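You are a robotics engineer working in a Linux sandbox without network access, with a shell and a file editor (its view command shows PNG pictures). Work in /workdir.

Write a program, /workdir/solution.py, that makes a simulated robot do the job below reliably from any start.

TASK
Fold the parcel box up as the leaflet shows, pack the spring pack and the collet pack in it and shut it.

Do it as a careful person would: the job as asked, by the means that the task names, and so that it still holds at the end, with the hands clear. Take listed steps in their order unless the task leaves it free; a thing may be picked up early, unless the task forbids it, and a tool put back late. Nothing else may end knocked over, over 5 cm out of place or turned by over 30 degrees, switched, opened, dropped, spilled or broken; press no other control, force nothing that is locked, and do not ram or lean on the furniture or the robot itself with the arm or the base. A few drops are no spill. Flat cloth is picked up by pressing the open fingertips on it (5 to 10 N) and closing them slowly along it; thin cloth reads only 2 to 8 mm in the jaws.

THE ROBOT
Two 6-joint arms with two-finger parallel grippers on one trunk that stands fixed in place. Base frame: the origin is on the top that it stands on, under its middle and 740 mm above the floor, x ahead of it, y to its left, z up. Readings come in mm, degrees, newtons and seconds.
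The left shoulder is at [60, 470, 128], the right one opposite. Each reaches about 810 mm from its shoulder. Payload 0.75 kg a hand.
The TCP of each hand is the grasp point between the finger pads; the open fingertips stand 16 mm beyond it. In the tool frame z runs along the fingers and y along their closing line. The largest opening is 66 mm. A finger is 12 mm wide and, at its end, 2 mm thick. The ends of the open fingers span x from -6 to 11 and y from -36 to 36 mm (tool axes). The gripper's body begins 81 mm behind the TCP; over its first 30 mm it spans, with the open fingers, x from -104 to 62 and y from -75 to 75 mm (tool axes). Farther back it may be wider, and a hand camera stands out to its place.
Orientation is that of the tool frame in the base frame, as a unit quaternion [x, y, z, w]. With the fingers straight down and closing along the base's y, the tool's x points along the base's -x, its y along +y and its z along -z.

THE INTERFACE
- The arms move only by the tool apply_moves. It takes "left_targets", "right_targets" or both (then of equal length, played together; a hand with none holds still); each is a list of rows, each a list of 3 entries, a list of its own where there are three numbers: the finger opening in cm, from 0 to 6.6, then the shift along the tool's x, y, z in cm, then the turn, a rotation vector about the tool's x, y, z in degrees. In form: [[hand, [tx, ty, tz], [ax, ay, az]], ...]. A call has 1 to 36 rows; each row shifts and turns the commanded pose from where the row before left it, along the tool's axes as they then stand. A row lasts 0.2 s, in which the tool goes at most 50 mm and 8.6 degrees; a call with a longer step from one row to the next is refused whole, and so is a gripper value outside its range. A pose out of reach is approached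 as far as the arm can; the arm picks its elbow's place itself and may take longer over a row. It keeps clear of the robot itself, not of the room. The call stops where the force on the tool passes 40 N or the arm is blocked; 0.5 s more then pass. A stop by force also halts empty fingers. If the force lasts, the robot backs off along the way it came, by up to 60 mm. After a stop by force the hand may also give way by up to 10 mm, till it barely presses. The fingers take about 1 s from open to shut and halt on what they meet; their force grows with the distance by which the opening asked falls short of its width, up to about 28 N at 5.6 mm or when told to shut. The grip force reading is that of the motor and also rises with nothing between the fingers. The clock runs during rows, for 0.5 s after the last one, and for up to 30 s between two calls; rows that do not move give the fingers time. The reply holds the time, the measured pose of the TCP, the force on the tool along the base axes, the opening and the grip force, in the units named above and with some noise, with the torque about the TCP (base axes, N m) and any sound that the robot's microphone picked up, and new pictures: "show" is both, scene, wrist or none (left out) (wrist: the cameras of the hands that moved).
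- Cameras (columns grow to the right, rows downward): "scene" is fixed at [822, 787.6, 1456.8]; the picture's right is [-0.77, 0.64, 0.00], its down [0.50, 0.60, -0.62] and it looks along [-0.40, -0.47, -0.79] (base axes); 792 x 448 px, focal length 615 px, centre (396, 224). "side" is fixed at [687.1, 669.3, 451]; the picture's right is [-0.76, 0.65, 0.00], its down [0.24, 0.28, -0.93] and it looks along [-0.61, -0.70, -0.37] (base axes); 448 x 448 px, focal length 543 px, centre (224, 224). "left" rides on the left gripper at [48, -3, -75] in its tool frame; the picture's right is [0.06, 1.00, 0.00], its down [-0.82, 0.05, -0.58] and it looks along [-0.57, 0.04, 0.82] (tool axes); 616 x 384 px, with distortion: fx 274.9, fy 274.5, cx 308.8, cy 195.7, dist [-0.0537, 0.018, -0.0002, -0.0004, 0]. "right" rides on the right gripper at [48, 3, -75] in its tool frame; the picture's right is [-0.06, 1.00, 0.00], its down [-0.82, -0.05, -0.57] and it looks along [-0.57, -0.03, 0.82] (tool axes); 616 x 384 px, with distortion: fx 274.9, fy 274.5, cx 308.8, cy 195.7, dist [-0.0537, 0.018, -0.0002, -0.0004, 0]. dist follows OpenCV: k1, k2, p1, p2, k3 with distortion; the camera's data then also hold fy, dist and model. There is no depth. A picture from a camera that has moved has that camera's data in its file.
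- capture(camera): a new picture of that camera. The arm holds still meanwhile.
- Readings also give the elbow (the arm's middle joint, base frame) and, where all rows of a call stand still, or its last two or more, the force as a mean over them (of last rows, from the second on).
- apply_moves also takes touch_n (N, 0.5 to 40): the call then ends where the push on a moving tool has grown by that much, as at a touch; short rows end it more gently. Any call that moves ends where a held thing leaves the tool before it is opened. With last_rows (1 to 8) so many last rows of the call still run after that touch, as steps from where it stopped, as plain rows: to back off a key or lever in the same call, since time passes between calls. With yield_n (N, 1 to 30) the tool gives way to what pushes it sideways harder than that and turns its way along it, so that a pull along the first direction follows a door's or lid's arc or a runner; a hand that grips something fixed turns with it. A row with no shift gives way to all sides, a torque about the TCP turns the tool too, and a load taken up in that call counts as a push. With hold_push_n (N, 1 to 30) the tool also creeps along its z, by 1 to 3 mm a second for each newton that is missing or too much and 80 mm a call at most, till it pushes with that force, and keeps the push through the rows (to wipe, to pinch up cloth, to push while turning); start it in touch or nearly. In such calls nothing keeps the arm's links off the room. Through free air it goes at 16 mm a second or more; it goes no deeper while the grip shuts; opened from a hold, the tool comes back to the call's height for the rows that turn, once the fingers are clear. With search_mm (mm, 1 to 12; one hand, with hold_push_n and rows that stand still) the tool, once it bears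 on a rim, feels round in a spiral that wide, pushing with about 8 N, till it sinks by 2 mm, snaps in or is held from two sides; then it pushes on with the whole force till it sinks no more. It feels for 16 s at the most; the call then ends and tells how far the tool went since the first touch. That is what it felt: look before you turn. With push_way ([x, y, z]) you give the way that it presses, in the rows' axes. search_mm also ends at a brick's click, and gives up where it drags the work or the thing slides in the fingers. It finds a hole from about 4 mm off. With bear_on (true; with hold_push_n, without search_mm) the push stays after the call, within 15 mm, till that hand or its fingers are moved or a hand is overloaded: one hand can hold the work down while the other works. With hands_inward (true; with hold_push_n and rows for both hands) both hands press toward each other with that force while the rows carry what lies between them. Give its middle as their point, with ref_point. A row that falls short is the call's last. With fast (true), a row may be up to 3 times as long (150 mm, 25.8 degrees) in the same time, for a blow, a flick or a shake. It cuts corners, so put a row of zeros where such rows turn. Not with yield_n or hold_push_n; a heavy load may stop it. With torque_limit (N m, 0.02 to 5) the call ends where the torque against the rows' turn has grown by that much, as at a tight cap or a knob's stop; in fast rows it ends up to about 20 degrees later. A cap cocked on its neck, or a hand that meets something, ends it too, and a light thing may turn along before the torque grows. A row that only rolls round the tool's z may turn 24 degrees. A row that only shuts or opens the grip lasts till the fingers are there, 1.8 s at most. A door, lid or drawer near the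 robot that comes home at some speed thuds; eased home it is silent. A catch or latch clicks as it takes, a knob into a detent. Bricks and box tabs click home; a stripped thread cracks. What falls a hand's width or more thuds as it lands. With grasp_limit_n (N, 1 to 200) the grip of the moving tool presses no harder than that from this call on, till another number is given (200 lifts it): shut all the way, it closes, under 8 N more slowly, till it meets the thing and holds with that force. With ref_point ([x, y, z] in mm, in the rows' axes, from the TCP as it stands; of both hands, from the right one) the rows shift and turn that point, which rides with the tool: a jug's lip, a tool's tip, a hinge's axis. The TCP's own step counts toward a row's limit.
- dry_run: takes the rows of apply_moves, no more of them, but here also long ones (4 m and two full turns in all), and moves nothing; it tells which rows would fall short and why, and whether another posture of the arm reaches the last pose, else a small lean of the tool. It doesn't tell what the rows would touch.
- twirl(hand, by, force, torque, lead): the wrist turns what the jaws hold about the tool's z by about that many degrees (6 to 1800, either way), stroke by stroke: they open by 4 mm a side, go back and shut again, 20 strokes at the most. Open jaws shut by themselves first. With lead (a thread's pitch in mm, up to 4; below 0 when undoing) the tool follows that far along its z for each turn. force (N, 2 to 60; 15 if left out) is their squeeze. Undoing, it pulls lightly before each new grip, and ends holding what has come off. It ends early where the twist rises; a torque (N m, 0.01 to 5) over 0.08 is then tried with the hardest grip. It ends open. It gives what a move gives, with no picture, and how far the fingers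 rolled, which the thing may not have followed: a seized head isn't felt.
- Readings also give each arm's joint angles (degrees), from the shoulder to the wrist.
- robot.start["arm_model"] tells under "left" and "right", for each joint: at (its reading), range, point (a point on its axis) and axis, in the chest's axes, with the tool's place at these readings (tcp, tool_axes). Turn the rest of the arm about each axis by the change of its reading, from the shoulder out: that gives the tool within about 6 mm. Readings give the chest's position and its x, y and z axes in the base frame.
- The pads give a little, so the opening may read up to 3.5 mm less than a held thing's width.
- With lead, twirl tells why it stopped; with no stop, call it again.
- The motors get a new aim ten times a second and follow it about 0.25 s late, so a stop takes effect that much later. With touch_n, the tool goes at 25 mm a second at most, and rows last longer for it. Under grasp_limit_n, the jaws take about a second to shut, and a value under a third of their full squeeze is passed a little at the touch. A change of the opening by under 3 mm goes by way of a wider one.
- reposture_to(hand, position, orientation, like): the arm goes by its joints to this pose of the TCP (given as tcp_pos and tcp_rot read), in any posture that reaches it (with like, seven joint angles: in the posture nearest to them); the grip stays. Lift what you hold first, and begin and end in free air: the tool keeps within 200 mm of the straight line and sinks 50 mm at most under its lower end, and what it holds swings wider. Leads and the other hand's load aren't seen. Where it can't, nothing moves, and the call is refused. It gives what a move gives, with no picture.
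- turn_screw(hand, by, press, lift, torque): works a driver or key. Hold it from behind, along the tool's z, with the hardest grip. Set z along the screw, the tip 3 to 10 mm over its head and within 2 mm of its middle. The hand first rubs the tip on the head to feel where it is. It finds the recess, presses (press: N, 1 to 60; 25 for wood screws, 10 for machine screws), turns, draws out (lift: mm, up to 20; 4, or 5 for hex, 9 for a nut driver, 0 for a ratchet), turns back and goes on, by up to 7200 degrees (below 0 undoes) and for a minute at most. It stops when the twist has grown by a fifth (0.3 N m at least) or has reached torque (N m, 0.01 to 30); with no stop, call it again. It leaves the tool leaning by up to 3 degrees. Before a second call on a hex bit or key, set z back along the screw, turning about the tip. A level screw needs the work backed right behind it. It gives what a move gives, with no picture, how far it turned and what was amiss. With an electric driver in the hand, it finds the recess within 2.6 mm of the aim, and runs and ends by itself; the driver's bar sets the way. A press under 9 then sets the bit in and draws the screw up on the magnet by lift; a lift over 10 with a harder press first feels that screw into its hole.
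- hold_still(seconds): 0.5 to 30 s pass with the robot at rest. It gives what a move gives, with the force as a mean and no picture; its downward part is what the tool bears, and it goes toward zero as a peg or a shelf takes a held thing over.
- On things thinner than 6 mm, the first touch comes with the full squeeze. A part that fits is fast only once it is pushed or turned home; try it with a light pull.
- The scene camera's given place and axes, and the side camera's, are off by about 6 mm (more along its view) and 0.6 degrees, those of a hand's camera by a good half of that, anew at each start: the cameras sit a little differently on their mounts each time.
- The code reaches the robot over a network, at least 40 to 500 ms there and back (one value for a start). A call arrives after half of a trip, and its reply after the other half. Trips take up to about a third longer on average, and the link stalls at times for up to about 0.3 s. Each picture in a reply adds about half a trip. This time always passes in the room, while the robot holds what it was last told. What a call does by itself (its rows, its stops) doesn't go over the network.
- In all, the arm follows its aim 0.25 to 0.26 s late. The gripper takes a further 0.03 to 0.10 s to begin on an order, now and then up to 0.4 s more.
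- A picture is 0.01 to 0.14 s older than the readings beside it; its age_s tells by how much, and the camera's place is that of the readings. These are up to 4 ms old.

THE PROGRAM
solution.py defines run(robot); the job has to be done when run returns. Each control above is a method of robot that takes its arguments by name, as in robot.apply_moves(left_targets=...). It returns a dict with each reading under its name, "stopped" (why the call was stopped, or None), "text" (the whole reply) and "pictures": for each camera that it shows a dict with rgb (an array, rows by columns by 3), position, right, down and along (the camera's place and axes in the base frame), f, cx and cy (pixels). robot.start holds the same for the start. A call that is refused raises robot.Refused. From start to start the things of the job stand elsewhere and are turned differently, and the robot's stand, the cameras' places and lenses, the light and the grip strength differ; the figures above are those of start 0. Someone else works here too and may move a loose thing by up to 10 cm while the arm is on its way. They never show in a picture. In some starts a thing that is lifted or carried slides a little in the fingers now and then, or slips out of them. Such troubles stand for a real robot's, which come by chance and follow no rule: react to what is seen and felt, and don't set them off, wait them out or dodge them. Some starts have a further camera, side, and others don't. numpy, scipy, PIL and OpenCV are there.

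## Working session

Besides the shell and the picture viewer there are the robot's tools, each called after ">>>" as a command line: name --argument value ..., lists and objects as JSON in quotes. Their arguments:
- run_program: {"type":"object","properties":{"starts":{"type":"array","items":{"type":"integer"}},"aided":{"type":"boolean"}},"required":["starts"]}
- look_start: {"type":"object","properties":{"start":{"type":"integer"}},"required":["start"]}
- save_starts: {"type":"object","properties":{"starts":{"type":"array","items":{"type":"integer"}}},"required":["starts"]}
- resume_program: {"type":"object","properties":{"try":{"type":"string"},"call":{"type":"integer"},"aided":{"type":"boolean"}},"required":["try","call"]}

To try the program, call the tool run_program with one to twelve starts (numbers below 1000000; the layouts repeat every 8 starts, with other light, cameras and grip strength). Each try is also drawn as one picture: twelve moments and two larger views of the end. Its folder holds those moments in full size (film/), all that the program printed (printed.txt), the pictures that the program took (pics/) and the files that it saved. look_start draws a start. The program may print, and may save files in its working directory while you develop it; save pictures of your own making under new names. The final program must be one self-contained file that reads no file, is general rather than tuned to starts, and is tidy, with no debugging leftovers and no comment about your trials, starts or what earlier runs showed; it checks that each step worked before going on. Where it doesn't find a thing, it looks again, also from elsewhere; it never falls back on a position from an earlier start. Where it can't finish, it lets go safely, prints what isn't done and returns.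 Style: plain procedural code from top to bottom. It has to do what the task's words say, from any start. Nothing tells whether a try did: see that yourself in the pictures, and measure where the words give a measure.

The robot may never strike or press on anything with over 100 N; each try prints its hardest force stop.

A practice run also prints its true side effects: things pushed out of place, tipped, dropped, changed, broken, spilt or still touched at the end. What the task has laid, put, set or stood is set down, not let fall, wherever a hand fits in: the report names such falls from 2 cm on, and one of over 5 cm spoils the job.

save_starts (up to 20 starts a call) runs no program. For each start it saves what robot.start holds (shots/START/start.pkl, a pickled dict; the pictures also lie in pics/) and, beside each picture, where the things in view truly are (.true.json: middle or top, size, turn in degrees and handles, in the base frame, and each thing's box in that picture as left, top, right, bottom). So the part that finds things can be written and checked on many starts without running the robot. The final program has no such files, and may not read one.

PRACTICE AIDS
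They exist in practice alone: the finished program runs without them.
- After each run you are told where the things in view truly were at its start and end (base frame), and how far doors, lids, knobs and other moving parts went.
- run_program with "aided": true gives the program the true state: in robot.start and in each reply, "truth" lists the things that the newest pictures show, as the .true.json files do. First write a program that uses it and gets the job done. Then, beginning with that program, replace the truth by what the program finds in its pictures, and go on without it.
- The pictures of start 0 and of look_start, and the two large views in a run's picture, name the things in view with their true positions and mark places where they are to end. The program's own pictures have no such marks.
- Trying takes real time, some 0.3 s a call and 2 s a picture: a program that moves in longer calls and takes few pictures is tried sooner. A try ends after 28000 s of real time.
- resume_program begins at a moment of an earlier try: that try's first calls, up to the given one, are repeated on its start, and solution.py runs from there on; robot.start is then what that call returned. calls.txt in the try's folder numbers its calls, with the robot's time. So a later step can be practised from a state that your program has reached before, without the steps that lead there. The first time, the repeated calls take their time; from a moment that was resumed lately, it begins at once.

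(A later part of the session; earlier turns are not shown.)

```bash
cd /workdir; cat dev/a_core.py dev/b_card.py
```

```text
import numpy as np, cv2, pickle
from scipy.optimize import least_squares
from scipy.spatial.transform import Rotation as Rot

HANDS = ('left', 'right')
J6 = [0, 1, 3, 4, 5, 6]
UP = np.array([0, 0, 1.0])
S = {}


def unit(v):
    v = np.asarray(v, float)
    return v / np.linalg.norm(v)


def rotm(v):
    return cv2.Rodrigues(np.asarray(v, float))[0]


def rotv(R):
    return Rot.from_matrix(R).as_rotvec()


def mat(p, R=None):
    T = np.eye(4)
    T[:3, 3] = p
    if R is not None:
        T[:3, :3] = R
    return T


def inv(T):
    return mat(-T[:3, :3].T @ T[:3, 3], T[:3, :3].T)


def at(T, p):
    return np.asarray(p, float) @ T[:3, :3].T + T[:3, 3]


def frame(z, x):
    z = unit(z)
    x = unit(np.asarray(x, float) - z * np.dot(x, z))
    return np.column_stack([x, np.cross(z, x), z])


def ortho(R):
    u, _, v = np.linalg.svd(R)
    return u @ v


def blend(A, B, s):
    return mat(A[:3, 3] + s * (B[:3, 3] - A[:3, 3]), A[:3, :3] @ rotm(s * rotv(A[:3, :3].T @ B[:3, :3])))


def gap(A, B):
    return np.linalg.norm(A[:3, 3] - B[:3, 3]), np.degrees(np.linalg.norm(rotv(A[:3, :3].T @ B[:3, :3])))


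def cross(a, b):
    return np.stack([a[..., 1] * b[..., 2] - a[..., 2] * b[..., 1], a[..., 2] * b[..., 0] - a[..., 0] * b[..., 2],
                     a[..., 0] * b[..., 1] - a[..., 1] * b[..., 0]], -1)


def fk(A, q):
    R, t = np.eye(3), np.zeros(3)
    pts, axs = np.zeros((6, 3)), np.zeros((6, 3))
    for i in range(6):
        pts[i], axs[i] = R @ A['pt'][i] + t, R @ A['ax'][i]
        Q = rotm(axs[i] * (q[i] - A['at'][i]))
        R, t = Q @ R, Q @ (t - pts[i]) + pts[i]
    return mat(t, R) @ A['T'], pts, axs


def jac(T, pts, axs):
    return np.vstack([cross(axs, T[:3, 3] - pts).T, axs.T])


def ik(A, T, q):
    q = np.array(q, float)
    W = np.array([1, 1, 1, 200, 200, 200.])
    for _ in range(50):
        F, pts, axs = fk(A, q)
        e = np.r_[T[:3, 3] - F[:3, 3], rotv(T[:3, :3] @ F[:3, :3].T)] * W
        if np.abs(e).max() < 0.02:
            break
        J = jac(F, pts, axs) * W[:, None]
        d = np.linalg.solve(J.T @ J + 10 * np.eye(6), J.T @ e)
        q = np.clip(q + d * min(1, 0.4 / np.abs(d).max()), A['lim'][:, 0], A['lim'][:, 1])
    return q, np.abs(e).max()


def read_pose(r, h):
    return mat(r[h + '_tcp_pos'], Rot.from_quat(r[h + '_tcp_rot']).as_matrix())


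def read_q(r, h):
    return ik(S[h], read_pose(r, h), np.radians(np.array(r[h + '_joint angles'])[J6]))[0]


def true_pose(h):
    return fk(S[h], S[h]['q'] + S[h]['off'])[0]


def begin(robot):
    r = robot.start
    S.update(robot=robot, last=r, log=[])
    for h in HANDS:
        m = r['arm_model'][h]
        o = np.array([0, 0, r['chest position'][2]], float)
        S[h] = dict(at=np.radians(np.array(m['at'])[J6]), lim=np.radians(np.array(m['range'])[J6]),
                    pt=np.array(m['point'])[J6] + o, ax=np.array([unit(m['axis'][i]) for i in J6]),
                    T=mat(np.array(m['tcp']) + o, ortho(np.array(m['tool_axes']).T)),
                    off=np.zeros(6), grip=66.0, servo=np.array([0.18, 0.10, 0.2, 0.42]), way=np.zeros(6))
        S[h]['cov'] = np.diag(np.r_[np.zeros(6), 0.04, 0.03, 0.2, 0.1] ** 2)
        S[h]['q'] = read_q(r, h)
        if h in r['pictures']:
            S[h]['mount'] = inv(read_pose(r, h)) @ make_view(r['pictures'][h])['T']
        resync(h)


def lag_terms(A, q, way):
    """How far each joint rests from its aim: a fixed part, and a part linear in the servo figures (radians)."""
    _, pts, _ = fk(A, q)
    r = np.linalg.norm((pts - pts[1])[:, :2], axis=1) * np.sign((pts - pts[1])[:, :2] @ (pts[4] - pts[1])[:2])
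    load = (7.2 * r[2] + 3.3 * r[3] + 2.8 * r[4] + 7.1 * r[5]) / 1000
    L = np.zeros((6, 4))
    L[1, :2] = load, -way[1] * (load + 4.5)
    L[2, 2:] = 1, -way[2]
    return np.radians(-way * [0.14, 0, 0, 0.16, 0.27, 0.15]), np.radians(L)


def lag(A, q, way):
    fixed, L = lag_terms(A, q, way)
    return fixed + L @ A['servo']


def resync(h):
    A = S[h]
    A['way'] = np.zeros(6)
    A['goal'] = A['q'] + A['off']
    A['cmd'] = fk(A, A['q'] - lag(A, A['q'], A['way']))[0]
    p = A['cmd'][:3, 3]
    X = np.eye(6)
    X[:3, 3:] = cross(np.eye(3), -p).T
    A['cov'][:6, :], A['cov'][:, :6] = 0, 0
    A['cov'][:6, :6] = X @ np.diag(np.array([4, 4, 7, 0.012, 0.012, 0.012]) ** 2) @ X.T


def learn(h):
    """After a free move, refine the estimate of the robot's hidden aim and of the joints' friction."""
    A = S[h]
    qc, _ = ik(A, A['cmd'], A['q'])
    F, pts, axs = fk(A, qc)
    X = np.eye(6)
    X[:3, 3:] = cross(np.eye(3), F[:3, 3]).T
    fixed, L = lag_terms(A, A['q'], A['way'])
    H = np.hstack([np.linalg.pinv(jac(F, pts, axs)) @ X, L])
    y = A['q'] - qc - fixed - L @ A['servo']
    sd = np.radians([0.1, 0.2, 0.18, 0.2, 0.2, 0.25]) + np.radians([.1, .8, .3, .1, .2, .1]) * (1 - np.abs(A['way']))
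    C = H @ A['cov'] @ H.T
    sd *= np.maximum(1, np.abs(y) / np.sqrt(np.diag(C) + sd ** 2) / 1.5)
    K = A['cov'] @ H.T @ np.linalg.inv(C + np.diag(sd ** 2))
    x = K @ y
    A['cov'] = A['cov'] - K @ H @ A['cov']
    A['cmd'] = mat(x[:3], rotm(x[3:6])) @ A['cmd']
    A['servo'] = A['servo'] + x[6:]


def note(r, tag=''):
    S['last'] = r
    for h in HANDS:
        if h + '_tcp_pos' in r:
            S[h]['q'] = read_q(r, h)
    S['log'].append(dict(r=r, tag=tag, box=S.get('box'), **{h: dict(q=S[h]['q'], goal=S[h]['goal'], off=S[h]['off'], cmd=S[h]['cmd'], way=S[h]['way']) for h in HANDS}))


def play(tracks, rest=1, free=(), tag='', **options):
    """Run joint tracks {hand: [(q, grip), ...]} of equal length, one row each, with the joints' lag made up for."""
    rows = {h: [] for h in tracks}
    for i in range(len(next(iter(tracks.values())))):
        aims = {}
        for h, track in tracks.items():
            A, (q, grip) = S[h], track[i]
            A['way'] = np.clip(A['way'] + (q - A['goal']) / np.radians(0.15), -1, 1)
            A['goal'], A['grip'] = q, grip
            aims[h] = fk(A, q - A['off'] - lag(A, q, A['way']))[0]
        n = 1 + int(max(max(d / 49, a / 8.4) for d, a in (gap(S[h]['cmd'], aims[h]) for h in tracks)))
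        for h in tracks:
            start = S[h]['cmd']
            for k in range(1, n + 1):
                aim = blend(start, aims[h], k / n)
                D = inv(S[h]['cmd']) @ aim
                rows[h].append([float(S[h]['grip']) / 10, (D[:3, 3] / 10).tolist(), np.degrees(rotv(D[:3, :3])).tolist()])
                S[h]['cmd'] = aim
    for h in tracks:
        rows[h] += [[float(S[h]['grip']) / 10, [0, 0, 0], [0, 0, 0]]] * rest
    count = len(next(iter(rows.values())))
    for i in range(0, count, 36):
        extra = {k: v for k, v in options.items() if k != 'show' or i + 36 >= count}
        r = S['robot'].apply_moves(**{h + '_targets': rows[h][i:i + 36] for h in tracks}, **extra)
        note(r, tag)
        short = [l for l in r['text'].split('\n') if 'out of reach' in l]
        if r['stopped'] or short:
            print('STOP', tag, r['stopped'], short)
            for h in tracks:
                resync(h)
            return False
    for h in free:
        learn(h)
    return True


def move(paths, step=25, turn=5, joints=False, **options):
    """Move through the waypoints {hand: [(pose, grip), ...]}, straight or by the joints."""
    tracks = {h: [] for h in paths}
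    now = {h: (S[h]['goal'], S[h]['grip']) for h in paths}
    for i in range(max(len(p) for p in paths.values())):
        legs, n = {}, 1
        for h, path in paths.items():
            T, grip = path[min(i, len(path) - 1)]
            start = fk(S[h], now[h][0])[0]
            T = start if T is None else T
            d, a = gap(start, T)
            q = None
            if joints:
                q = solve(h, T)
                a = max(a, np.degrees(np.abs(q - now[h][0]).max()) * 0.7)
            legs[h] = start, T, q, now[h][1] if grip is None else grip
            n = max(n, int(np.ceil(d / step)), int(np.ceil(a / turn)))
        for h, (start, T, end, grip) in legs.items():
            q0, g0 = now[h]
            q = q0
            for k in range(1, n + 1):
                if joints:
                    q = q0 + (end - q0) * k / n
                else:
                    q, miss = ik(S[h], blend(start, T, k / n), q)
                    if miss > 3:
                        raise RuntimeError(f'IKMISS {h} {miss:.0f} {np.degrees(q).round()}')
                tracks[h].append((q, grip))
            now[h] = q, grip
    return play(tracks, **options)


def solve(h, T):
    """Joint angles for a pose, in the elbow-up posture with the wrist bent down."""
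    A = S[h]
    best = None
    wrist = at(T, [0, 0, -200])[:2] - A['pt'][1][:2]
    side = 1 if h == 'right' else -1
    for roll in (0, 1.8, -1.8):
        q, miss = ik(A, T, [side * np.arctan2(wrist[1], wrist[0]), 0.3, 1.4, 0, 1.2, roll])
        cost = miss + 5 * (q[4] < 0) + 0.1 * abs(q[3])
        if best is None or cost < best[0]:
            best = cost, q, miss
        if cost < 0.3:
            break
    if best[2] > 3:
        print('IKMISS solve', h, round(best[2]), np.degrees(best[1]).round())
    return best[1]


def settle(h, tol=1.0, tries=3, **options):
    """Nudge a free hand till its true pose is within tol mm of its goal."""
    A = S[h]
    for _ in range(tries):
        if gap(true_pose(h), fk(A, A['goal'])[0])[0] < tol:
            return
        miss = A['goal'] - A['off'] - A['q']
        way = np.clip(A['way'] + miss / np.radians(0.1), -1, 1)
        qc, _ = ik(A, A['cmd'], A['q'])
        aim = fk(A, qc + miss - lag(A, A['q'], way) + lag(A, A['q'], A['way']))[0]
        D = inv(A['cmd']) @ aim
        A['cmd'], A['way'] = aim, way
        still = [float(A['grip']) / 10, [0, 0, 0], [0, 0, 0]]
        note(S['robot'].apply_moves(**{h + '_targets': [[still[0], (D[:3, 3] / 10).tolist(), np.degrees(rotv(D[:3, :3])).tolist()], still]}), 'settle')


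def plan_frame(x, y, yaw):
    """The box's own frame: a away from the mast, b toward the front wall, z up; mirrored if the front is on the right."""
    front = np.array([np.sin(yaw), -np.cos(yaw), 0])
    out = np.array([front[1], -front[0], 0]) * np.sign(front[1])
    return mat([x, y, 0], np.column_stack([out, front, [0, 0, 1]]))


def tool(p, z, x, tip=(0, 0, 16)):
    """The tool pose that puts its point tip at p, with its axes z and x; all in the box's frame."""
    B = S['box']
    R = frame(B[:3, :3] @ np.asarray(z, float), B[:3, :3] @ np.asarray(x, float))
    tip = np.array(tip, float) * [1, np.linalg.det(B[:3, :3]), 1]
    return mat(at(B, p) - R @ tip, R)


def pressed(h, T, force, tip=(0, 0, 16)):
    """The aim that makes a hand which is stopped at pose T push with this force (N, in the box's frame)."""
    q = solve(h, T)
    F, pts, axs = fk(S[h], q)
    arms = cross(axs, at(F, np.array(tip) * [1, np.linalg.det(S['box'][:3, :3]), 1]) - pts) / 1000
    return fk(S[h], q + arms @ (S['box'][:3, :3] @ np.asarray(force, float)) / [140, 260, 450, 60, 180, 20])[0]


def both(half):
    return half + [(-a, b) for a, b in half[::-1]]


def make_panels():
    """Each panel of the flat blank: its parent, a point on its crease, the way out from there, and its outline."""
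    panels = dict(
        base=(None, (0, 0), (0, 1), both([(91.2, -96.6), (91.2, 96.6)])),
        front=('base', (0, 96.6), (0, 1), both([(92.4, 96.6), (92.4, 149.6)])),
        top=('front', (0, 149.6), (0, 1), both([(88.8, 149.6), (88.8, 156.5)])),
        inner=('top', (0, 156.5), (0, 1), both([(88.8, 156.5), (86, 208), (66, 208), (66, 210.9), (35, 210.9), (35, 208)])),
        back=('base', (0, -96.6), (0, -1), both([(91.3, -149.5), (91.3, -96.6)])),
        lid=('back', (0, -149.5), (0, -1), both([(87, -332.6), (87, -149.5)])),
        flap=('lid', (0, -332.6), (0, -1), both([(70, -376.6), (82, -332.6)])))
    for s in (1, -1):
        panels['side', s] = 'base', (91.2 * s, 0), (s, 0), [(s * a, b) for a, b in [(91.2, -93.1), (144.3, -93.1), (144.3, 93.1), (91.2, 93.1)]]
        panels['wing', s] = 'lid', (87 * s, 0), (s, 0), [(s * a, -b) for a, b in [(87, 155), (100, 158.5), (116.4, 175.7), (131.7, 204), (131.7, 308), (87, 325)]]
        for e in (1, -1):
            panels['ear', s, e] = ('side', s), (0, 93.1 * e), (0, e), [(s * a, e * b) for a, b in [(94.7, 93.1), (142.4, 93.1), (142.4, 133), (132.8, 152.5), (94.7, 152.5)]]
    return panels


PANELS = make_panels()


def panel_pose(name, folds):
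    """Where a panel of the flat blank goes, in the box's frame, with the creases at these angles (degrees)."""
    parent, point, out, _ = PANELS[name]
    if parent is None:
        return np.eye(4)
    p = np.array([*point, 1.5])
    R = rotm(np.array([out[1], -out[0], 0]) * np.radians(folds[name]))
    return panel_pose(parent, folds) @ mat(p - R @ p, R)
```

```bash
cd /workdir; cat dev/c_see.py dev/dbg.py dev/exp9.py dev/kin.py dev/util.py dev/build.sh
```

```text
def make_rims():
    """A map of the flat blank's panels (1 mm a pixel), and points along their rims: panel, place, way out, cut or creased."""
    chart, rims = np.full((620, 320), 255, np.uint8), []
    for i, (name, (_, _, _, outline)) in enumerate(PANELS.items()):
        poly = np.array(outline, float)
        cv2.fillPoly(chart, [np.int32((poly + CHART) * 16)], i, shift=4)
        sense = np.sign(cv2.contourArea(np.float32(poly), True))
        creases = [(point, out) for n, (parent, point, out, _) in PANELS.items() if parent and name in (n, parent)]
        for p, q in zip(poly, np.roll(poly, -1, 0)):
            length = np.linalg.norm(q - p)
            way = (q - p) / length
            cut = not any(np.abs((np.array([p, q]) - point) @ out).max() < 0.01 for point, out in creases)
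            if length > 12:
                rims += [[i, *(p + s * way), sense * way[1], -sense * way[0], cut] for s in np.linspace(3, length - 3, int(length / 5))]
    return chart, np.array(rims)


CHART = np.array([160, 390])
MAP, RIMS = make_rims()


def all_panels(box, folds):
    return np.array([box @ panel_pose(name, folds) for name in PANELS])


def pixel(image, uv, outside=0):
    u, v = np.rint(uv[..., 0]).astype(int), np.rint(uv[..., 1]).astype(int)
    inside = (u >= 0) & (v >= 0) & (u < image.shape[1]) & (v < image.shape[0])
    return np.where(inside, image[v * inside, u * inside], outside)


def make_view(picture, T=None):
    """A picture with its camera, and maps of what looks like card, like the bench and like the robot."""
    if T is None:
        T = mat(picture['position'], ortho(np.column_stack([picture[k] for k in ('right', 'down', 'along')])))
    rgb = np.float32(picture['rgb'])
    soft = cv2.GaussianBlur(rgb, (0, 0), 0.8)
    warm, light = (soft[..., 0] - soft[..., 2]) / (soft.sum(2) + 30), soft.max(2)
    dark = cv2.morphologyEx(np.uint8((light < 70) & (warm > -0.06)), cv2.MORPH_OPEN, np.ones((7, 7)))
    return dict(T=T, rgb=soft, f=np.array([picture['f'], picture.get('fy', picture['f'])]), centre=np.array([picture['cx'], picture['cy']]),
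                dist=picture.get('dist', np.zeros(5)), card=(warm > 0.05) & (light > 60), bench=warm < -0.04,
                free=cv2.dilate(dark, np.ones((7, 7))) == 0, shade=cv2.GaussianBlur(rgb[..., 0] - 0.5 * rgb[..., 2], (0, 0), 0.6))


def project(view, T, points):
    p = (points - T[:3, 3]) @ T[:3, :3]
    x = p[..., :2] / np.maximum(p[..., 2:], 1)
    r = np.minimum((x * x).sum(-1, keepdims=True), 3)
    return view['centre'] + view['f'] * x * (1 + r * (view['dist'][0] + r * view['dist'][1]))


def rays(view, T, uv):
    x = y = (uv - view['centre']) / view['f']
    for _ in range(4):
        r = np.minimum((x * x).sum(-1, keepdims=True), 3)
        x = y / (1 + r * (view['dist'][0] + r * view['dist'][1]))
    return np.concatenate([x, np.ones_like(x[..., :1])], -1) @ T[:3, :3].T


def first_hit(poses, eye, ways):
    """Which panel each ray meets first (-1: none)."""
    depth, which = np.full(len(ways), np.inf), np.full(len(ways), -1)
    for i, P in enumerate(poses):
        o, d = at(inv(P), eye), ways @ P[:3, :3]
        t = (3 * (o[2] > 1.5) - o[2]) / np.where(np.abs(d[:, 2]) > 1e-6, d[:, 2], 1e-6)
        hit = (pixel(MAP, o[:2] + t[:, None] * d[:, :2] + CHART, 255) == i) & (t > 0) & (t < depth)
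        depth[hit], which[hit] = t[hit], i
    return which


def rim_points(poses, panel, local):
    return np.einsum('nij,nj->ni', poses[panel, :3, :3], local) + poses[panel, :3, 3]


def rims_in_view(view, T, poses):
    """The rim points that should show as edges: their panel, place on it, pixel, way out in the picture, and whether bench lies beyond."""
    panel, eye = RIMS[:, 0].astype(int), T[:3, 3]
    eyes = np.array([at(inv(P), eye) for P in poses])[panel]
    local, out = np.c_[RIMS[:, 1:3], 3.0 * (eyes[:, 2] > 1.5)], np.c_[RIMS[:, 3:5], np.zeros(len(RIMS))]
    uv, beside, beyond, under = (project(view, T, rim_points(poses, panel, p)) for p in (local, local + cross(out, UP), local + out, local * [1, 1, -1] + 3 * UP))
    normal = (beside - uv)[:, ::-1] * [1, -1]
    normal *= (np.sign(((beyond - uv) * normal).sum(1)) / (np.linalg.norm(normal, axis=1) + 1e-9))[:, None]
    thick = ((under - uv) * normal).sum(1)
    inner, outer = (first_hit(poses, eye, rays(view, T, uv + d[:, None] * normal)) for d in (np.full(len(uv), -3.0), np.maximum(thick, 0) + 3))
    edge = first_hit(poses, eye, rays(view, T, uv - normal))
    ahead = (rim_points(poses, panel, local) - eye) @ T[:3, 2] > 30
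    keep = ahead & (inner == panel) & (edge == panel) & ((outer < 0) | (RIMS[:, 5] > 0) & (thick > 1) & (outer != panel))
    return panel[keep], local[keep], uv[keep], normal[keep], outer[keep] < 0


def find_edges(view, uv, normal, clear, width):
    """Where the card's face ends along each normal, and which of these edges are real ones."""
    steps = np.arange(-width - 0.5, width + 0.6, 0.5)
    line = np.float32(uv[:, None] + steps[:, None] * normal[:, None])
    shade = cv2.remap(view['shade'], line[..., 0], line[..., 1], cv2.INTER_LINEAR, borderMode=cv2.BORDER_REPLICATE)
    line, normals = line[:, 1:-1], normal[:, None]
    drop = (shade[:, :-2] - shade[:, 2:]) / (np.abs(shade[:, :-2]) + 25)
    bench = pixel(view['bench'], line + 3 * normals) | pixel(view['bench'], line + 7 * normals)
    sound = pixel(view['free'], line) & pixel(view['card'], line - 2.5 * normals) & (bench | ~clear[:, None])
    best, rows = np.clip((drop * sound * (1 - 0.3 * (steps[1:-1] / width) ** 2)).argmax(1), 1, drop.shape[1] - 2), np.arange(len(uv))
    slope = shade[:, :-2] - shade[:, 2:]
    before, peak, after = (slope[rows, best + i] for i in (-1, 0, 1))
    shift = steps[1:-1][best] + np.clip(0.25 * (after - before) / np.maximum(2 * peak - before - after, 1e-3), -0.7, 0.7)
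    return uv + shift[:, None] * normal, (sound[rows, best] > 0) & (drop[rows, best] > 0.08)


def shifted(box, a, b, turn):
    return box @ mat([a, b, 0], rotm([0, 0, turn]))


def search_box(view, box, folds, reach, turns, margin):
    """The place near box where most of its outline has card inside and bench outside, and the share of it that does."""
    grid = np.arange(-reach, reach + 1, margin)
    shifts = np.stack(np.meshgrid(grid, grid, [0]), -1).reshape(-1, 1, 3)
    best = 0, box
    for turn in np.radians(turns):
        B = shifted(box, 0, 0, turn)
        poses = all_panels(B, folds)
        panel, local, _, normal, clear = rims_in_view(view, view['T'], poses)
        points, normal = rim_points(poses, panel, local)[clear][::3], normal[clear][::3]
        uv = project(view, view['T'], points + shifts)
        step = normal * (margin * view['f'][0] / np.linalg.norm(points - view['T'][:3, 3], axis=1))[:, None]
        score = (pixel(view['card'], uv - step) & pixel(view['bench'], uv + step)).sum(1) / max(len(points), 40)
        if score.max() > best[0]:
            best = score.max(), mat(shifts[score.argmax(), 0]) @ B
    return best


def fit_edges(views, box, folds, loose, slack, widths):
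    """Fit the box's place, the loose creases (name: degrees) and the cameras (slack: mm, degrees) to the edges in the views."""
    names = [n for n in loose if n in PANELS]
    spread = np.r_[np.array(loose.get('box', (0, 0)))[[0, 0, 1]] * [1, 1, np.pi / 180], [loose[n] for n in names],
                   np.tile(np.repeat([slack[0], np.radians(slack[1])], 3), len(views))]

    def state(x):
        x = x * spread
        return (shifted(box, *x[:3]), {**folds, **{n: folds[n] + d for n, d in zip(names, x[3:])}},
                [v['T'] @ mat(c[:3], rotm(c[3:])) for v, c in zip(views, x[3 + len(names):].reshape(-1, 6))])

    def misses(x):
        B, angles, cameras = state(x)
        poses = all_panels(B, angles)
        return np.concatenate([((project(v, T, rim_points(poses, panel, local)) - uv) * normal).sum(1)
                               for v, T, (panel, local, uv, normal) in zip(views, cameras, matches)])

    x, unit_steps = np.zeros(len(spread)), np.eye(len(spread))
    for width in widths:
        B, angles, cameras = state(x)
        matches, expected = [], []
        for v, T in zip(views, cameras):
            panel, local, uv, normal, clear = rims_in_view(v, T, all_panels(B, angles))
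            found, real = find_edges(v, uv, normal, clear, width)
            matches.append((panel[real], local[real], found[real], normal[real]))
            expected.append(panel[pixel(v['free'], uv) > 0])
        r = misses(x)
        J = np.column_stack([(misses(x + 0.01 * e) - r) / 0.01 for e in unit_steps])
        step, noise = np.zeros(len(x)), max(0.6, width / 4)
        for scale in (3, 2, 1, 1):
            weight = 1 / (1 + ((r + J @ step) / noise / scale) ** 2) ** 2 / (2 * noise) ** 2
            H = J.T @ (J * weight[:, None]) + unit_steps
            step = -np.linalg.solve(H, J.T @ (weight * r) + x)
        x += step
    good = np.concatenate([m[0] for m in matches])[np.abs(misses(x)) < 1.2]
    B, angles, cameras = state(x)
    return dict(box=B, folds=angles, cameras=cameras, cover=np.linalg.inv(H) * np.outer(spread, spread),
                seen=np.bincount(good, minlength=len(PANELS)), expected=np.bincount(np.concatenate(expected), minlength=len(PANELS)))


def camera_pose(h, q, off=None, mount=None):
    A = S[h]
    return fk(A, q + (A['off'] if off is None else off))[0] @ (A['mount'] if mount is None else mount)


def calibrate(shots, box):
    """Work out each arm's joint offsets and camera mount, and the blank's place, from views (hand, joints, picture) of the flat blank."""
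    sights = []
    for h, q, picture in shots:
        view = make_view(picture, camera_pose(h, q))
        _, near = search_box(view, box, S['folds'], 64, np.arange(-9, 10, 1.5), 8)
        fit = fit_edges([view], near, S['folds'], {}, (12, 4), (16, 12, 8, 6, 4, 3, 2, 2))
        if fit['seen'].sum() > 50:
            cover = fit['cover'][-6:, -6:] + np.diag(np.repeat([0.2, 0.001], 3) ** 2)
            sights.append((h, q, inv(near) @ fit['cameras'][0], np.linalg.cholesky(np.linalg.inv(cover)).T))
    spread = np.r_[np.tile(np.r_[np.full(6, 0.035), 3, 3, 3, 0.006, 0.006, 0.006], 2), 100, 100, 0.5]

    def state(x):
        x = x * spread
        return {h: (y[:6], S[h]['mount'] @ mat(y[6:9], rotm(y[9:]))) for h, y in zip(HANDS, x[:24].reshape(2, 12))}, shifted(box, *x[24:])

    def misses(x):
        arms, B = state(x)
        errors = [(inv(B @ T) @ camera_pose(h, q, *arms[h]), L) for h, q, T, L in sights]
        return np.concatenate([L @ np.r_[D[:3, 3], rotv(D[:3, :3])] for D, L in errors] + [x])

    result = least_squares(misses, least_squares(misses, np.zeros(27), loss='soft_l1').x, loss='cauchy', f_scale=2.5)
    agree = [s[0] for s, miss in zip(sights, result.fun[:-27].reshape(-1, 6)) if np.abs(miss).max() < 5]
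    S['dbg'] = result, sights
    return (*state(result.x), min(agree.count(h) for h in HANDS))


np.set_printoptions(suppress=True, linewidth=200, precision=1)
CAL = {2: dict(left=[-0.09, 0.29, -0.24, -0.53, 0.84, 1.92], right=[-0.26, -0.63, 0.51, 1.59, -1.09, 2.71])}


SHOWN = {}


def dump():
    pickle.dump(dict(log=S['log'], start=S['robot'].start), open('log.pkl', 'wb'))


def key_of(n, mirror):
    w = n.replace('parcel box ', '').split()
    s = (1 if w[0] == 'left' else -1) * mirror
    if w[0] in ('left', 'right'):
        return ('side', s) if w[1] == 'side' else ('wing', s) if w[-1] == 'wing' else ('ear', s, 1 if w[1] == 'front' else -1)
    return {'front wall': 'front', 'wall top': 'top', 'inner wall': 'inner', 'back wall': 'back', 'lid': 'lid', 'lid flap': 'flap'}.get(' '.join(w))


def short(k):
    return k if isinstance(k, str) else k[0][0] + ''.join('+' if x > 0 else '-' for x in k[1:])


def true_state(r):
    things = {t['name']: t for t in r.get('truth') or []}
    P, Q = [], []
    for n, p in (('', (0, 0)), (' left side', (-91.2, 0)), (' right side', (91.2, 0)), (' front wall', (0, -96.6)), (' back wall', (0, 96.6))):
        t = things.get('parcel box' + n)
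        if t:
            P.append(p); Q.append(t['pivot' if n else 'centre'][:2])
    B = None
    if len(P) > 1:
        P, Q = np.array(P) @ [1, 1j], np.array(Q) @ [1, 1j]
        yaw = np.angle(((Q - Q.mean()) * np.conj(P - P.mean())).sum())
        c = Q.mean() - P.mean() * np.exp(1j * yaw)
        B = plan_frame(c.real, c.imag, yaw)
    mirror = round(np.linalg.det((S['box'] if B is None else B)[:3, :3]))
    return B, {key_of(n, mirror): t['now'] for n, t in things.items() if 'now' in t and n.startswith('parcel box ')}, things


def snap(tag='', cam='scene', update=False):
    if S.get('mock'):
        return
    r = S['robot'].capture(camera=cam)
    last = S['last']
    note(r, tag)
    S['last'] = last
    B, folds, things = true_state(r)
    tilt = things.get('parcel box', {}).get('tilt')
    print(f"[{len(S['log'])}] {tag}", '' if B is None else f"({B[0, 3]:.1f},{B[1, 3]:.1f},{np.degrees(np.arctan2(B[1, 0], B[0, 0])):.1f})", f'tilt{tilt}' if tilt else '',
          *sorted(f'{short(k)}={v:.0f}' for k, v in folds.items() if abs(v - SHOWN.get(k, 0)) > 1.5), *[l for l in last['text'].split('\n') if 'sound' in l.lower() or 'heard' in l.lower()])
    SHOWN.update({k: v for k, v in folds.items() if abs(v - SHOWN.get(k, 0)) > 1.5})
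    if update:
        S['box'] = S['box'] if B is None else B
        S['folds'].update(folds)
        S['things'] = {**S.get('things', {}), **things}


def look(tag='look', cam='scene'):
    snap(tag, cam, True)


def where(h, tip=(0, 0, 16)):
    if S.get('mock'):
        return
    B = S['box']
    tip = np.array(tip, float) * [1, np.linalg.det(B[:3, :3]), 1]
    g = at(inv(B), at(fk(S[h], S[h]['goal'])[0], tip))
    p = at(inv(B), at(true_pose(h), tip))
    print(f"   {h[0]} at{p} off{p - g} F{np.array(S['last'][h + '_wrist_force']) @ B[:3, :3]} g{S['last'][h + '_grip_width']}")


def start_aided(robot):
    begin(robot)
    S['folds'] = {k: 0.0 for k in PANELS}
    if robot.start.get('mock'):
        S['mock'] = True
        S['box'] = robot.box
        S['folds'].update(robot.folds)
    else:
        for h in HANDS:
            S[h]['off'] = np.radians(CAL[2][h]); resync(h)
            S[h]['grip'] = min(66, robot.start[h + '_grip_width'] + 1) if robot.start[h + '_finger_force'] < 3 else 0
        S['box'] = plan_frame(190.2, -6.1, np.radians(176.66))
        look('start')
    S['F'], S['K'] = HANDS if S['box'][1, 1] > 0 else HANDS[::-1]


SURVEY = np.radians([[-21, -24, 144, 57, 90, 50], [23, 3, 115, 33, 87, -85], [46, 16, 81, 15, 86, -128],
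                     [108, 1, 124, -50, 75, -54], [114, -7, 128, -53, 71, 24], [63, -8, 118, 30, 55, 72]])


def swing(ends, **options):
    n = 1 + int(max(np.degrees(np.abs(q - S[h]['goal']).max()) for h, q in ends.items()) / 7)
    return play({h: [(S[h]['goal'] + (q - S[h]['goal']) * k / n, 66) for k in range(1, n + 1)] for h, q in ends.items()}, free=list(ends), **options)


def run(robot):
    begin(robot)
    S['folds'] = {k: 0.0 for k in PANELS}
    if robot.start.get('mock'):
        S['mock'], S['box'] = True, robot.box
    try:
        for i, q in enumerate(SURVEY):
            swing({h: q for h in HANDS}, rest=2, show='both' if i == 0 else 'wrist')
        S['box'] = plan_frame(210, 0, np.pi)
        S['F'], S['K'] = HANDS
        move({h: [(rest_pose(h), 66)] for h in HANDS}, joints=True, free=HANDS, rest=2, show='wrist')
    finally:
        dump()
import sys,pickle,importlib.util,numpy as np
sp=importlib.util.spec_from_file_location('sol','solution.py'); M=importlib.util.module_from_spec(sp); sp.loader.exec_module(M)
class R: start=pickle.load(open('shots/2/start.pkl','rb'))
M.begin(R); S=M.S; S['F'],S['K']=M.HANDS; S['folds']={k:0. for k in M.PANELS}
for h in M.HANDS: S[h]['lim'][5]=[-5,5]
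globals().update({k:getattr(M,k) for k in dir(M) if not k.startswith('__')})
import json,glob,pickle,numpy as np,cv2
from scipy.spatial.transform import Rotation as Rot
LAY={0:(165.8,-2.1,174.28),1:(254.9,-3.2,-166.56),2:(190.2,-6.1,176.66),3:(210.7,-2.1,172.78),4:(203.1,-35.6,-163.81),5:(211.7,13.8,-169.0),6:(201.3,37,-166.27),7:(157.6,6.7,-2.58)}
def boxT(s):
    x,y,a=LAY[s%8]; T=np.eye(4); T[:3,:3]=Rot.from_euler('z',a,degrees=True).as_matrix(); T[:2,3]=x,y; return T
def loadpic(f):
    d=json.load(open(f[:-4]+'.json')); d={k:(np.array(v) if isinstance(v,list) else v) for k,v in d.items()}
    d['rgb']=cv2.imread(f)[:,:,::-1].copy(); return d
def camT(d):
    T=np.eye(4); R=np.column_stack([d['right'],d['down'],d['along']]); u,_,v=np.linalg.svd(R); T[:3,:3]=u@v; T[:3,3]=d['position']; return T
def proj(d,T,P):
    q=(np.asarray(P,float)-T[:3,3])@T[:3,:3]; x=q[...,0]/q[...,2]; y=q[...,1]/q[...,2]
    if 'dist' in d:
        k1,k2,p1,p2,k3=d['dist']; r=x*x+y*y; s=1+r*(k1+r*(k2+r*k3))
        x,y=x*s+2*p1*x*y+p2*(r+2*x*x),y*s+p1*(r+2*y*y)+2*p2*x*y
    return np.stack([d['cx']+d['f']*x,d['cy']+d.get('fy',d['f'])*y],-1)
def rectify(d,T,x0,x1,y0,y1,s=2,z=3):
    X,Y=np.meshgrid(np.arange(x0,x1,1/s),np.arange(y1,y0,-1/s))
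    uv=proj(d,T,np.stack([X,Y,X*0+z],-1)).astype(np.float32)
    return cv2.remap(d['rgb'][:,:,::-1].copy(),uv[...,0],uv[...,1],cv2.INTER_CUBIC)
#!/bin/bash
cd /workdir; cat dev/a_core.py dev/b_card.py dev/c_see.py dev/d_steps.py dev/e_lid.py dev/dbg.py dev/$1.py > solution.py
```

```bash
cd /workdir; cat dev/d_steps.py dev/e_lid.py
```

```text
def toward(h):
    """The way from the box toward this hand's shoulder."""
    return np.array([0, 1.0 if h == S['F'] else -1.0, 0])


def tilted(way, degrees):
    """The upward direction, tilted toward way."""
    return np.sin(np.radians(degrees)) * np.asarray(way, float) + np.cos(np.radians(degrees)) * UP


def raised(T, height):
    return mat(T[:3, 3] + height * UP, T[:3, :3])


def goal(h):
    return fk(S[h], S[h]['goal'])[0]


def holding_pose(h, a, b, lean):
    return tool([a, b, 3], -tilted(toward(h), lean), toward(h), (8, 0, 16))


def rest_pose(h):
    return tool(toward(h) * 190 + [20, 0, 170], -tilted(toward(h), 10), toward(h))


def hold_down(h, T, force=28):
    move({h: [(raised(T, 12), None)]}, free=[h])
    move({h: [(T, None), (pressed(h, T, -force * UP), None)]}, step=8)


def on_panel(name, folds, along, r, face=0):
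    """A point r from a panel's crease, and the panel's outward direction, with the creases at these angles."""
    _, point, out, _ = PANELS[name]
    P, out = panel_pose(name, {**S['folds'], **folds}), np.array([*out, 0.0])
    return at(P, np.array([*point, 1.5 + 1.5 * face]) + along * np.abs(out[[1, 0, 2]]) + r * out), P[:3, :3] @ out


def lift_flap(h, name, along, width, x, hold, push, lifted, swept, most=36):
    """Raise a flap's edge off the bench by friction while the other hand holds the blank, and take it between the fingers."""
    other = HANDS[1 - HANDS.index(h)]
    out = np.array([*PANELS[name][2], 0.0])
    sign = np.sign(np.cross(-UP, x) @ out)
    span = at(inv(S['box']), hold[:3, 3]) - on_panel(name, lifted(0), along, width)[0]
    aim = (span - (span @ out) * out) * [1, 1, 0] / abs(span @ out)

    def finger(folds, r, lean, gap=66, force=0, down=0):
        (p, way), tip = on_panel(name, folds, along, r), (3, sign * gap / 2, 16)
        T = tool(p, -tilted(out, lean), x, tip)
        return (pressed(h, T, force * (aim - way) - down * UP, tip) if force else T), gap

    def holding(force):
        return [(pressed(other, hold, force / 2 * (out - aim) - 28 * UP), 0)]

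    move({h: [(raised(finger(lifted(0), width + 5, 0)[0], 90), 66)], other: [(raised(hold, 90), 0)]}, joints=True, free=HANDS)
    move({h: [finger(lifted(12), width + 6, 8)]}, free=[h])
    hold_down(other, hold)
    move({h: [finger(lifted(0), width + 5, 8), finger(lifted(-5), width + 4, 8)]}, step=8)
    move({h: [finger(lifted(-4), width, 8, force=push + 4, down=4)], other: holding(push)}, step=5)
    move({h: [finger(lifted(t), width, min(20, 8 + 0.6 * t), force=push, down=-2) for t in range(0, most + 1, 6)]}, step=2, turn=2)
    snap('lifted')
    move({h: [finger(lifted(most), width + 7, 20), finger(lifted(10), width + 10, 16), finger(lifted(0), width + 6, 16)], other: holding(0)}, step=6)
    snap('off')
    move({h: [finger(swept(0), width - 2, 16, force=0.4 * push)] + [finger(swept(t), width - 2 - t / 4, 16 - t / 13, 66 - t / 2, force=push * max(0, 0.4 - t / 150)) for t in range(10, 81, 10)]}, step=6)
    snap('swept')
    grasp = flap_grasp(name, swept(80), along, x)
    move({h: [(grasp, 14), (grasp, 0)]}, step=6, rest=3)
    move({other: [(hold, 0), (raised(hold, 60), 0), (rest_pose(other), 66)]})


def flap_grasp(name, folds, along, x, r=22):
    p, way = on_panel(name, folds, along, r)
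    return tool(p, -way, x, (3, 0, 16))


def fold_side(s, shift=None):
    name, h, b = ('side', s), S['K'], -72
    x = toward(h)
    lift_flap(h, name, b, 53.1, x, holding_pose(S['F'], -25 * s, b + 35, 34), 20, lambda t: {name: t}, lambda t: {name: t})
    move({h: [(flap_grasp(name, {name: t}, b, x), 0) for t in [*range(90, 141, 10), *range(130, 89, -10)]]}, step=6)
    S['folds'][name] = 70
    if shift is not None:
        S['box'] = shift
    upright = flap_grasp(name, {name: 90}, b, x)
    move({h: [(upright, 0)]}, step=8, turn=2)
    move({h: [(upright, 50)]}, rest=3)
    move({h: [(raised(upright, 80), 50)]})
    move({h: [(rest_pose(h), None)]}, joints=True, free=[h])
    look('side')


def chain(front, top):
    return dict(front=front, top=top / 2, inner=top / 2)


def crease_front():
    h, x = S['F'], np.array([-1.0, 0, 0])
    lift_flap(h, 'inner', 0, 51.5, x, holding_pose(S['K'], 0, -30, 27), 9, lambda t: chain(0.1 * t, 0.9 * t), lambda t: chain(0.48 * t, 0.52 * t), 72)
    snap('held'); where(h)
    move({h: [(flap_grasp('inner', chain(38 - 30 * t, 42 + 95 * t), 0, x), 0) for t in np.linspace(0, 1, 9)]}, step=6)
    snap('over'); where(h)
    move({h: [(flap_grasp('inner', chain(8 + 12 * t, 137 - 72 * t), 0, x), 0) for t in np.linspace(0, 1, 6)]}, step=6)
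    T = goal(h)
    move({h: [(T, 40)]}, rest=3)
    S['folds'].update(chain(16, 64))
    move({h: [(raised(T, 70), 40)]})
    move({h: [(rest_pose(h), None)]}, joints=True, free=[h])
    look('creased')


def two_tips(outer, inner, a=0, x=-1):
    """The pose and opening that put the fingertips at these places (b, z), across the front wall."""
    d = np.subtract(outer, inner)
    return tool([a, *np.add(outer, inner) / 2], [0, d[1], -d[0]], [x, 0, 0], (3, 0, 16)), np.linalg.norm(d) - 2


def on_roof(front, top, d, above=0):
    return at(panel_pose('top', dict(front=front, top=top)), [0, 149.6 + d, -above])[1:]


def push_side(h, s, b=-40):
    x = toward(h)
    tip = (3, np.sign(np.cross(-UP, x)[0]) * s * 30, 16)

    def finger(a, z=36):
        return tool([s * a, b, z], -tilted(x, 28) - [0.12 * s, 0, 0], x, tip)

    move({h: [(finger(118, 100), 60)]}, joints=True, free=[h])
    move({h: [(finger(118), 60)]}, free=[h])
    move({h: [(finger(92), 60), (pressed(h, finger(86), [-5 * s, 0, 0], tip), 60)]}, step=5, rest=3)
    snap('pushed', 'side'); where(h, tip)
    move({h: [(finger(95), 60), (finger(112), 60), (finger(112, 100), 60)]}, step=10)
    snap('left', 'side')


def roll_front():
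    h, other = S['F'], S['K']
    front, top = S['folds']['front'], S['folds']['top']
    tip = (3, np.sign(np.cross(-UP, [-1, 0, 0])[1]) * 22, 16)

    def roof(front, top, above=0, force=0):
        T, gap = two_tips(on_roof(front, top, 4, above), on_roof(front, top, 48, above))
        return pressed(h, T, force * tilted([0, 1, 0], 90 - front) * -1, tip) if force else T, gap

    hold = holding_pose(other, 0, -70, 34)
    move({h: [roof(front, top, 50)], other: [(raised(hold, 90), 0)]}, joints=True, free=HANDS)
    hold_down(other, hold)
    move({h: [roof(front, top, 10)]}, free=[h])
    for t0, t1 in ((0, 0.5), (0.5, 1)):
        move({h: [roof(front + t * (84 - front), top + t * (91 - top), 0, 4 + 16 * t) for t in np.linspace(t0, t1, 4)]}, step=5, turn=3)
        snap('roof', 'side'); where(h, tip)
    S['folds'].update(front=90, top=85)
    move({other: [(hold, 0), (raised(hold, 110), 0)]})
    snap('alone', 'side'); where(h, tip)
    for s in (-1, 1):
        push_side(other, s)
    move({other: [(raised(hold, 90), 0)]}, joints=True, free=[other])
    hold_down(other, hold)
    snap('held', 'side'); where(h, tip)

    def straddle(outer, angle, force=6):
        T, gap = two_tips(outer, on_panel('inner', dict(front=90, top=90, inner=angle), 0, 42, -1)[0][1:])
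        return pressed(h, T, [0, -6 * np.sin(np.radians(angle)), -force * np.cos(np.radians(angle))]), gap

    move({h: [straddle((98, 60), 4), straddle((109, 58), 6), straddle((108, 36), 6), straddle((101, 16), 8)]}, step=5, turn=4)
    snap('astride', 'side'); where(h)
    for angle in (20, 35, 50, 65):
        move({h: [straddle((99, 15), angle)]}, step=4, turn=3, rest=2)
        snap(f'roll{angle}', 'side'); where(h)
    T, _ = two_tips((98, 14), (88, 14))
    move({h: [(pressed(h, T, [0, -3, 0]), None)]}, step=2, turn=3, rest=2)
    for limit in (10, 15, 20, 200):
        move({h: [(None, 0)]}, rest=8, grasp_limit_n=limit)
        snap(f'shut{limit}', 'side'); where(h)
        print(S['last']['text'].split('stops so far')[1], S['last'][h + '_finger_force'])
    S['folds'].update(chain(90, 180))
    move({h: [(T, 40)]}, rest=3)
    move({h: [(raised(T, 60), 40)], other: [(hold, 0), (raised(hold, 90), 0)]})
    move({k: [(rest_pose(k), 66)] for k in HANDS}, joints=True, free=HANDS)
    look('front')


def fold_ear(s, e):
    name = 'ear', s, e
    h, other = (S['F'], S['K']) if e > 0 else (S['K'], S['F'])

    def grasp(angle, lift=0):
        P = panel_pose(name, {('side', s): 85, name: angle})
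        return tool(at(P, [s * (121 + lift), e * 127, 1.5]), P[:3, :3] @ [-s, 0, 0], P[:3, :3] @ [0, e, 0], (3, 0, 16))

    hold = holding_pose(other, 0, -175 * e, 10)
    move({h: [(grasp(0, 80), 40)], other: [(raised(hold, 90), 50)]}, joints=True, free=HANDS)
    hold_down(other, hold, 15)
    move({h: [(grasp(0), 40), (grasp(0), 0)]}, step=12, rest=3)
    move({h: [(grasp(t), 0) for t in range(8, 145, 8)]}, turn=8)
    snap('over'); where(h)
    move({h: [(grasp(t), 0) for t in range(134, 69, -8)]}, turn=8)
    S['folds'][name] = 69
    move({h: [(grasp(70), 24), (grasp(70), 24), (grasp(70, 80), 24)]})
    move({other: [(hold, None), (raised(hold, 90), None)]})
    move({h: [(rest_pose(h), None)]}, joints=True, free=[h])
    look('ear')


def tipped(angle):
    """The box's frame with the box tipped onto its front edge."""
    p = np.array([0, 98.1, 0])
    R = rotm([-np.radians(angle), 0, 0])
    return S['box'] @ mat(p - R @ p, R) @ inv(S['box'])


def front_pinch():
    return two_tips((98, 14), (88, 14))[0]


def carry_box(h, to):
    T = to @ inv(S['box']) @ goal(h)
    move({h: [(T, None)]}, step=10, turn=2, rest=2)
    S['box'] = to


def raise_back():
    h, k, x = S['F'], S['K'], [-1, 0, 0]
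    pinch = goal(h)

    def grasp(back, flap=0, r=22, tilt=0, lid=0):
        return tipped(tilt) @ flap_grasp('flap', dict(back=back, lid=lid, flap=flap), 0, x, r)

    def ears(b, z, lean):
        return tool([0, b, z], -tilted(toward(h), lean), toward(h), (8, 0, 16))

    move({k: [(grasp(-3, 0, 75, 30), 66)]}, joints=True, free=[k])
    move({h: [(tipped(t) @ pinch, 0) for t in range(0, 31, 5)]}, step=8, turn=3, rest=3)
    snap('tipped'); where(h)
    move({k: [(grasp(-3, tilt=30), 66), (grasp(-3, tilt=30), 0)]}, rest=4)
    move({h: [(tipped(30 - t) @ pinch, 0) for t in range(0, 31, 5)], k: [(grasp(t / 5 - 3, 0.7 * t, tilt=30 - t, lid=t / 6), 0) for t in range(0, 31, 5)]}, step=8, turn=3)
    move({h: [(pinch, 40)]}, rest=3)
    snap('level'); where(k)
    move({h: [(raised(pinch, 75), 40)]})
    move({h: [(ears(-145, 80, 10), 56)]}, joints=True, free=[h])
    move({h: [(ears(-145, 10, 10), 56)]}, free=[h])
    move({h: [(ears(-80, 10, 10), 56)]}, step=8)
    snap('ears'); where(h)
    move({h: [(ears(-80, 8, 45), 56)]}, free=[h])
    move({h: [(ears(-80, 3, 45), 56), (pressed(h, ears(-80, 3, 45), -20 * UP, (8, 0, 16)), 56)]}, step=8)
    snap('hold'); where(h)
    for t0, t1 in ((3, 50), (50, 92)):
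        move({k: [(grasp(t, 21 - 0.34 * t, lid=min(10, 5 + t / 4)), 0) for t in np.linspace(t0, t1, 8)]}, step=12, turn=3)
        snap(f'back{t1}'); where(k)
    move({k: [(grasp(92 - 60 * t, 10 * t - 10, lid=10 - 12 * t), 0) for t in np.linspace(0, 1, 8)]}, step=15)
    S['folds'].update(back=30, flap=0)
    move({k: [(None, 40)]}, rest=3)
    move({k: [(grasp(30, 0, 70), 40)]})
    look('back')
    for s in (1, -1):
        crease_wing(s)
    back, lid = S['folds']['back'], S['folds']['lid']
    move({k: [(raised(grasp(back, 0, 80, lid=lid), 80), 50)]}, joints=True, free=[k])
    move({k: [(grasp(back, 0, 70, lid=lid), 50)]}, free=[k])
    move({k: [(grasp(back, lid=lid), 50), (grasp(back, lid=lid), 0)]}, rest=4)
    move({k: [(grasp(30, t), 0) for t in range(10, 121, 10)]}, step=15)
    snap('flap'); where(k)
    move({k: [(grasp(30, t), 0) for t in range(110, 59, -10)]}, step=15)
    S['folds'].update(flap=58)
    move({k: [(None, 40)]}, rest=3)
    move({k: [(grasp(30, 58, 70), 40)]})
    move({h: [(ears(-80, 3, 45), 10), (ears(-80, 14, 45), 10)]}, step=8)
    move({h: [(ears(-50, 40, 35), 10), (ears(-20, 90, 20), 10)]})
    look('wings')


def crease_wing(s, most=115):
    k, name = S['K'], ('wing', s)
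    slant = np.radians(35)

    def grasp(angle, back=0):
        P = panel_pose(name, {**S['folds'], name: angle})
        z = np.array([-s * np.sin(slant), np.cos(slant), 0])
        x = np.array([-s * np.cos(slant), -np.sin(slant), 0])
        return tool(at(P, np.array([s * 108, -286, 1.5]) - back * z), P[:3, :3] @ z, P[:3, :3] @ x, (3, 0, 16))

    move({k: [(raised(grasp(0, 70), 60), 50)]}, joints=True, free=[k])
    move({k: [(grasp(0, 60), 50)]}, free=[k])
    move({k: [(grasp(0), 50), (grasp(0), 0)]}, step=12, rest=4)
    snap('wing'); where(k)
    move({k: [(grasp(t), 0) for t in range(10, most + 1, 10)]}, turn=6)
    snap('over'); where(k)
    move({k: [(grasp(t), 0) for t in range(most - 10, 59, -10)]}, turn=6)
    S['folds'][name] = 60
    move({k: [(None, 30)]}, rest=3)
    move({k: [(grasp(60, 90), 30)]})
    look('wing')


def pack(place, yaw, b):
    h = S['F']
    B = S['box']
    p = at(inv(B), [*place, 0])
    long = B[:3, :3].T @ [np.cos(yaw), np.sin(yaw), 0]
    x = -long * np.sign(long[0])
    grasp, put = tool(p + 3 * UP, -UP, x, (3, 0, 16)), tool([0, b, 6], -UP, [-1, 0, 0], (3, 0, 16))
    move({h: [(raised(grasp, 90), 66)]}, joints=True, free=[h])
    move({h: [(raised(grasp, 25), 66)]}, free=[h])
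    move({h: [(grasp, 66), (grasp, 0)]}, step=12, rest=3)
    where(h)
    move({h: [(raised(grasp, 85), 0), (raised(put, 80), 0), (raised(put, 10), 0)]}, free=[h])
    move({h: [(put, 0), (put, 54)]}, step=5, rest=3)
    where(h)
    move({h: [(raised(put, 85), 54)]})
    look('packed')


def lid_frame(back, lid):
    """The lid's frame: origin in the middle of its crease, y along it toward the flap, z out of its outer face."""
    return panel_pose('lid', dict(back=back, lid=lid)) @ mat([0, -149.5, 1.5], np.diag([1.0, -1, -1]))


def shut_lid():
    h, k = S['F'], S['K']

    def lid_at(angle):
        back = min(90, angle - np.interp(angle, [30, 115], [7, 28])) if angle < 118 else 90
        return lid_frame(back, angle - back)

    def corner(angle, a, off=0, force=0):
        L = lid_at(angle)
        slant, dive = np.radians([np.interp(angle, [30, 115, 150], [62, 20, -10]), np.interp(angle, [30, 80], [8, 27])])
        line, out = np.array([np.cos(dive), 0, -np.sin(dive)]), np.array([np.sin(dive), 0, np.cos(dive)])
        z = -np.cos(slant) * out - np.sin(slant) * np.array([0, 1, 0])
        T = tool(at(L, np.array([a - 66 * line[0], 148, off + 1.5]) + 33 * line), L[:3, :3] @ z, L[:3, :3] @ np.cross(z, line) * -np.sign(np.cross(z, line)[1]), (3, 0, 16))
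        return (pressed(k, T, [-force, 0, 0]) if force else T), 66

    def finger(angle, a, force=0):
        T = tool(at(lid_at(angle), [-a, 142, -28]), [0.47, -0.62, -0.62], [0, 1, -1], (3, 0, 16))
        return (pressed(h, T, [force, 0, 0]) if force else T), 0

    pinch = front_pinch()
    start = S['folds']['back'] + S['folds']['lid']
    move({h: [(raised(pinch, 80), 36)], k: [(raised(goal(k), 60), None)]}, free=[h])
    T = corner(start, 125, 25)[0]
    away = mat(T[:3, 3] - 70 * T[:3, 2], T[:3, :3])
    move({k: [(raised(away, 120), 66)]}, joints=True, free=[k])
    move({k: [(away, 66), (T, 66)], h: [(pinch, 36), (pinch, 0)]}, rest=3)
    snap('under'); where(k)
    for t0, t1 in ((start - 3, 50), (50, 80), (80, 115)):
        move({k: [corner(t, 125) for t in np.linspace(t0, t1, 6)]}, step=15, turn=4)
        snap(f'lid{t1}'); where(k)
    move({h: [(pinch, 36)]}, rest=3)
    snap('alone')
    T = finger(115, 135)[0]
    away = mat(T[:3, 3] - 60 * T[:3, 2], T[:3, :3])
    move({h: [(raised(pinch, 60), 36)]})
    move({h: [(away, 0)]}, joints=True, free=[h])
    move({h: [finger(115, 122)]}, free=[h])
    snap('beside')
    move({h: [finger(115, 108), finger(115, 84, 5)], k: [corner(115, 108), corner(115, 84, 0, 5)]}, step=6, rest=2)
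    snap('squeezed', 'side'); where(h); where(k)
    for t0, t1 in ((115, 130), (130, 140), (140, 152)):
        angles = np.linspace(t0, t1, 4)
        move({h: [finger(t, 84, 5) for t in angles], k: [corner(t, 84, 0, 5) for t in angles]}, step=8, turn=3)
        snap(f'lid{t1}', 'side'); where(h); where(k)
    move({h: [finger(152, 90), finger(152, 115)], k: [corner(152, 90), corner(152, 100)]}, step=8)
    look('wings in', 'side')


def tuck_flap():
    h, k = S['F'], S['K']

    def astride(angle, l, off=0, force=0):
        L = lid_frame(90, angle)
        T, gap = two_tips(at(L, [0, l, off - 17])[1:], at(L, [0, 160, off + 1.5])[1:], -30, 1)
        return (pressed(h, T, [0, -force, 0]) if force else T), min(66, gap + 1)

    def behind(b, force=0, up=0):
        T = tool([-30, b, 44 + up], -tilted(toward(k), 40), toward(k), (-2, 0, 16))
        return (pressed(k, T, [0, force, 0]) if force else T), 50

    angle = S['folds']['lid'] + S['folds']['back'] - 90
    move({h: [(raised(goal(h), 90), None)]})
    move({h: [astride(angle, 208, 60)]}, joints=True, free=[h])
    move({h: [astride(angle, 208), astride(68, 208)]}, step=10)
    snap('astride', 'side'); where(h)
    move({k: [(raised(goal(k), 50), None)]})
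    move({k: [behind(-130, 0, 70)]}, joints=True, free=[k])
    move({k: [behind(-115), behind(-99)]}, step=12)
    snap('behind', 'side'); where(k)
    move({h: [astride(70, 197), astride(70, 179, 0, 8)], k: [behind(-98), behind(-98, 8)]}, step=4, rest=4)
    snap('flap', 'side'); where(h); where(k)
    for t in (76, 82):
        move({h: [astride(t, 179, 0, 8)]}, step=5, rest=2)
        snap(f'lid{t}', 'side'); where(h)
    move({h: [astride(82, 185), astride(82, 208)], k: [behind(-98), behind(-99)]}, step=4, rest=3)
    snap('in', 'side')
    T, gap = astride(90, 208)
    move({h: [(T, gap), (pressed(h, T, -10 * UP), gap)]}, step=5, rest=2)
    snap('home', 'side'); where(h)
    move({h: [(T, gap), astride(90, 208, 15), astride(90, 208, 90)], k: [behind(-100), behind(-120), behind(-130, 0, 90)]})
    snap('shut', 'side')
    S['robot'].hold_still(seconds=5)
    look('shut')
```

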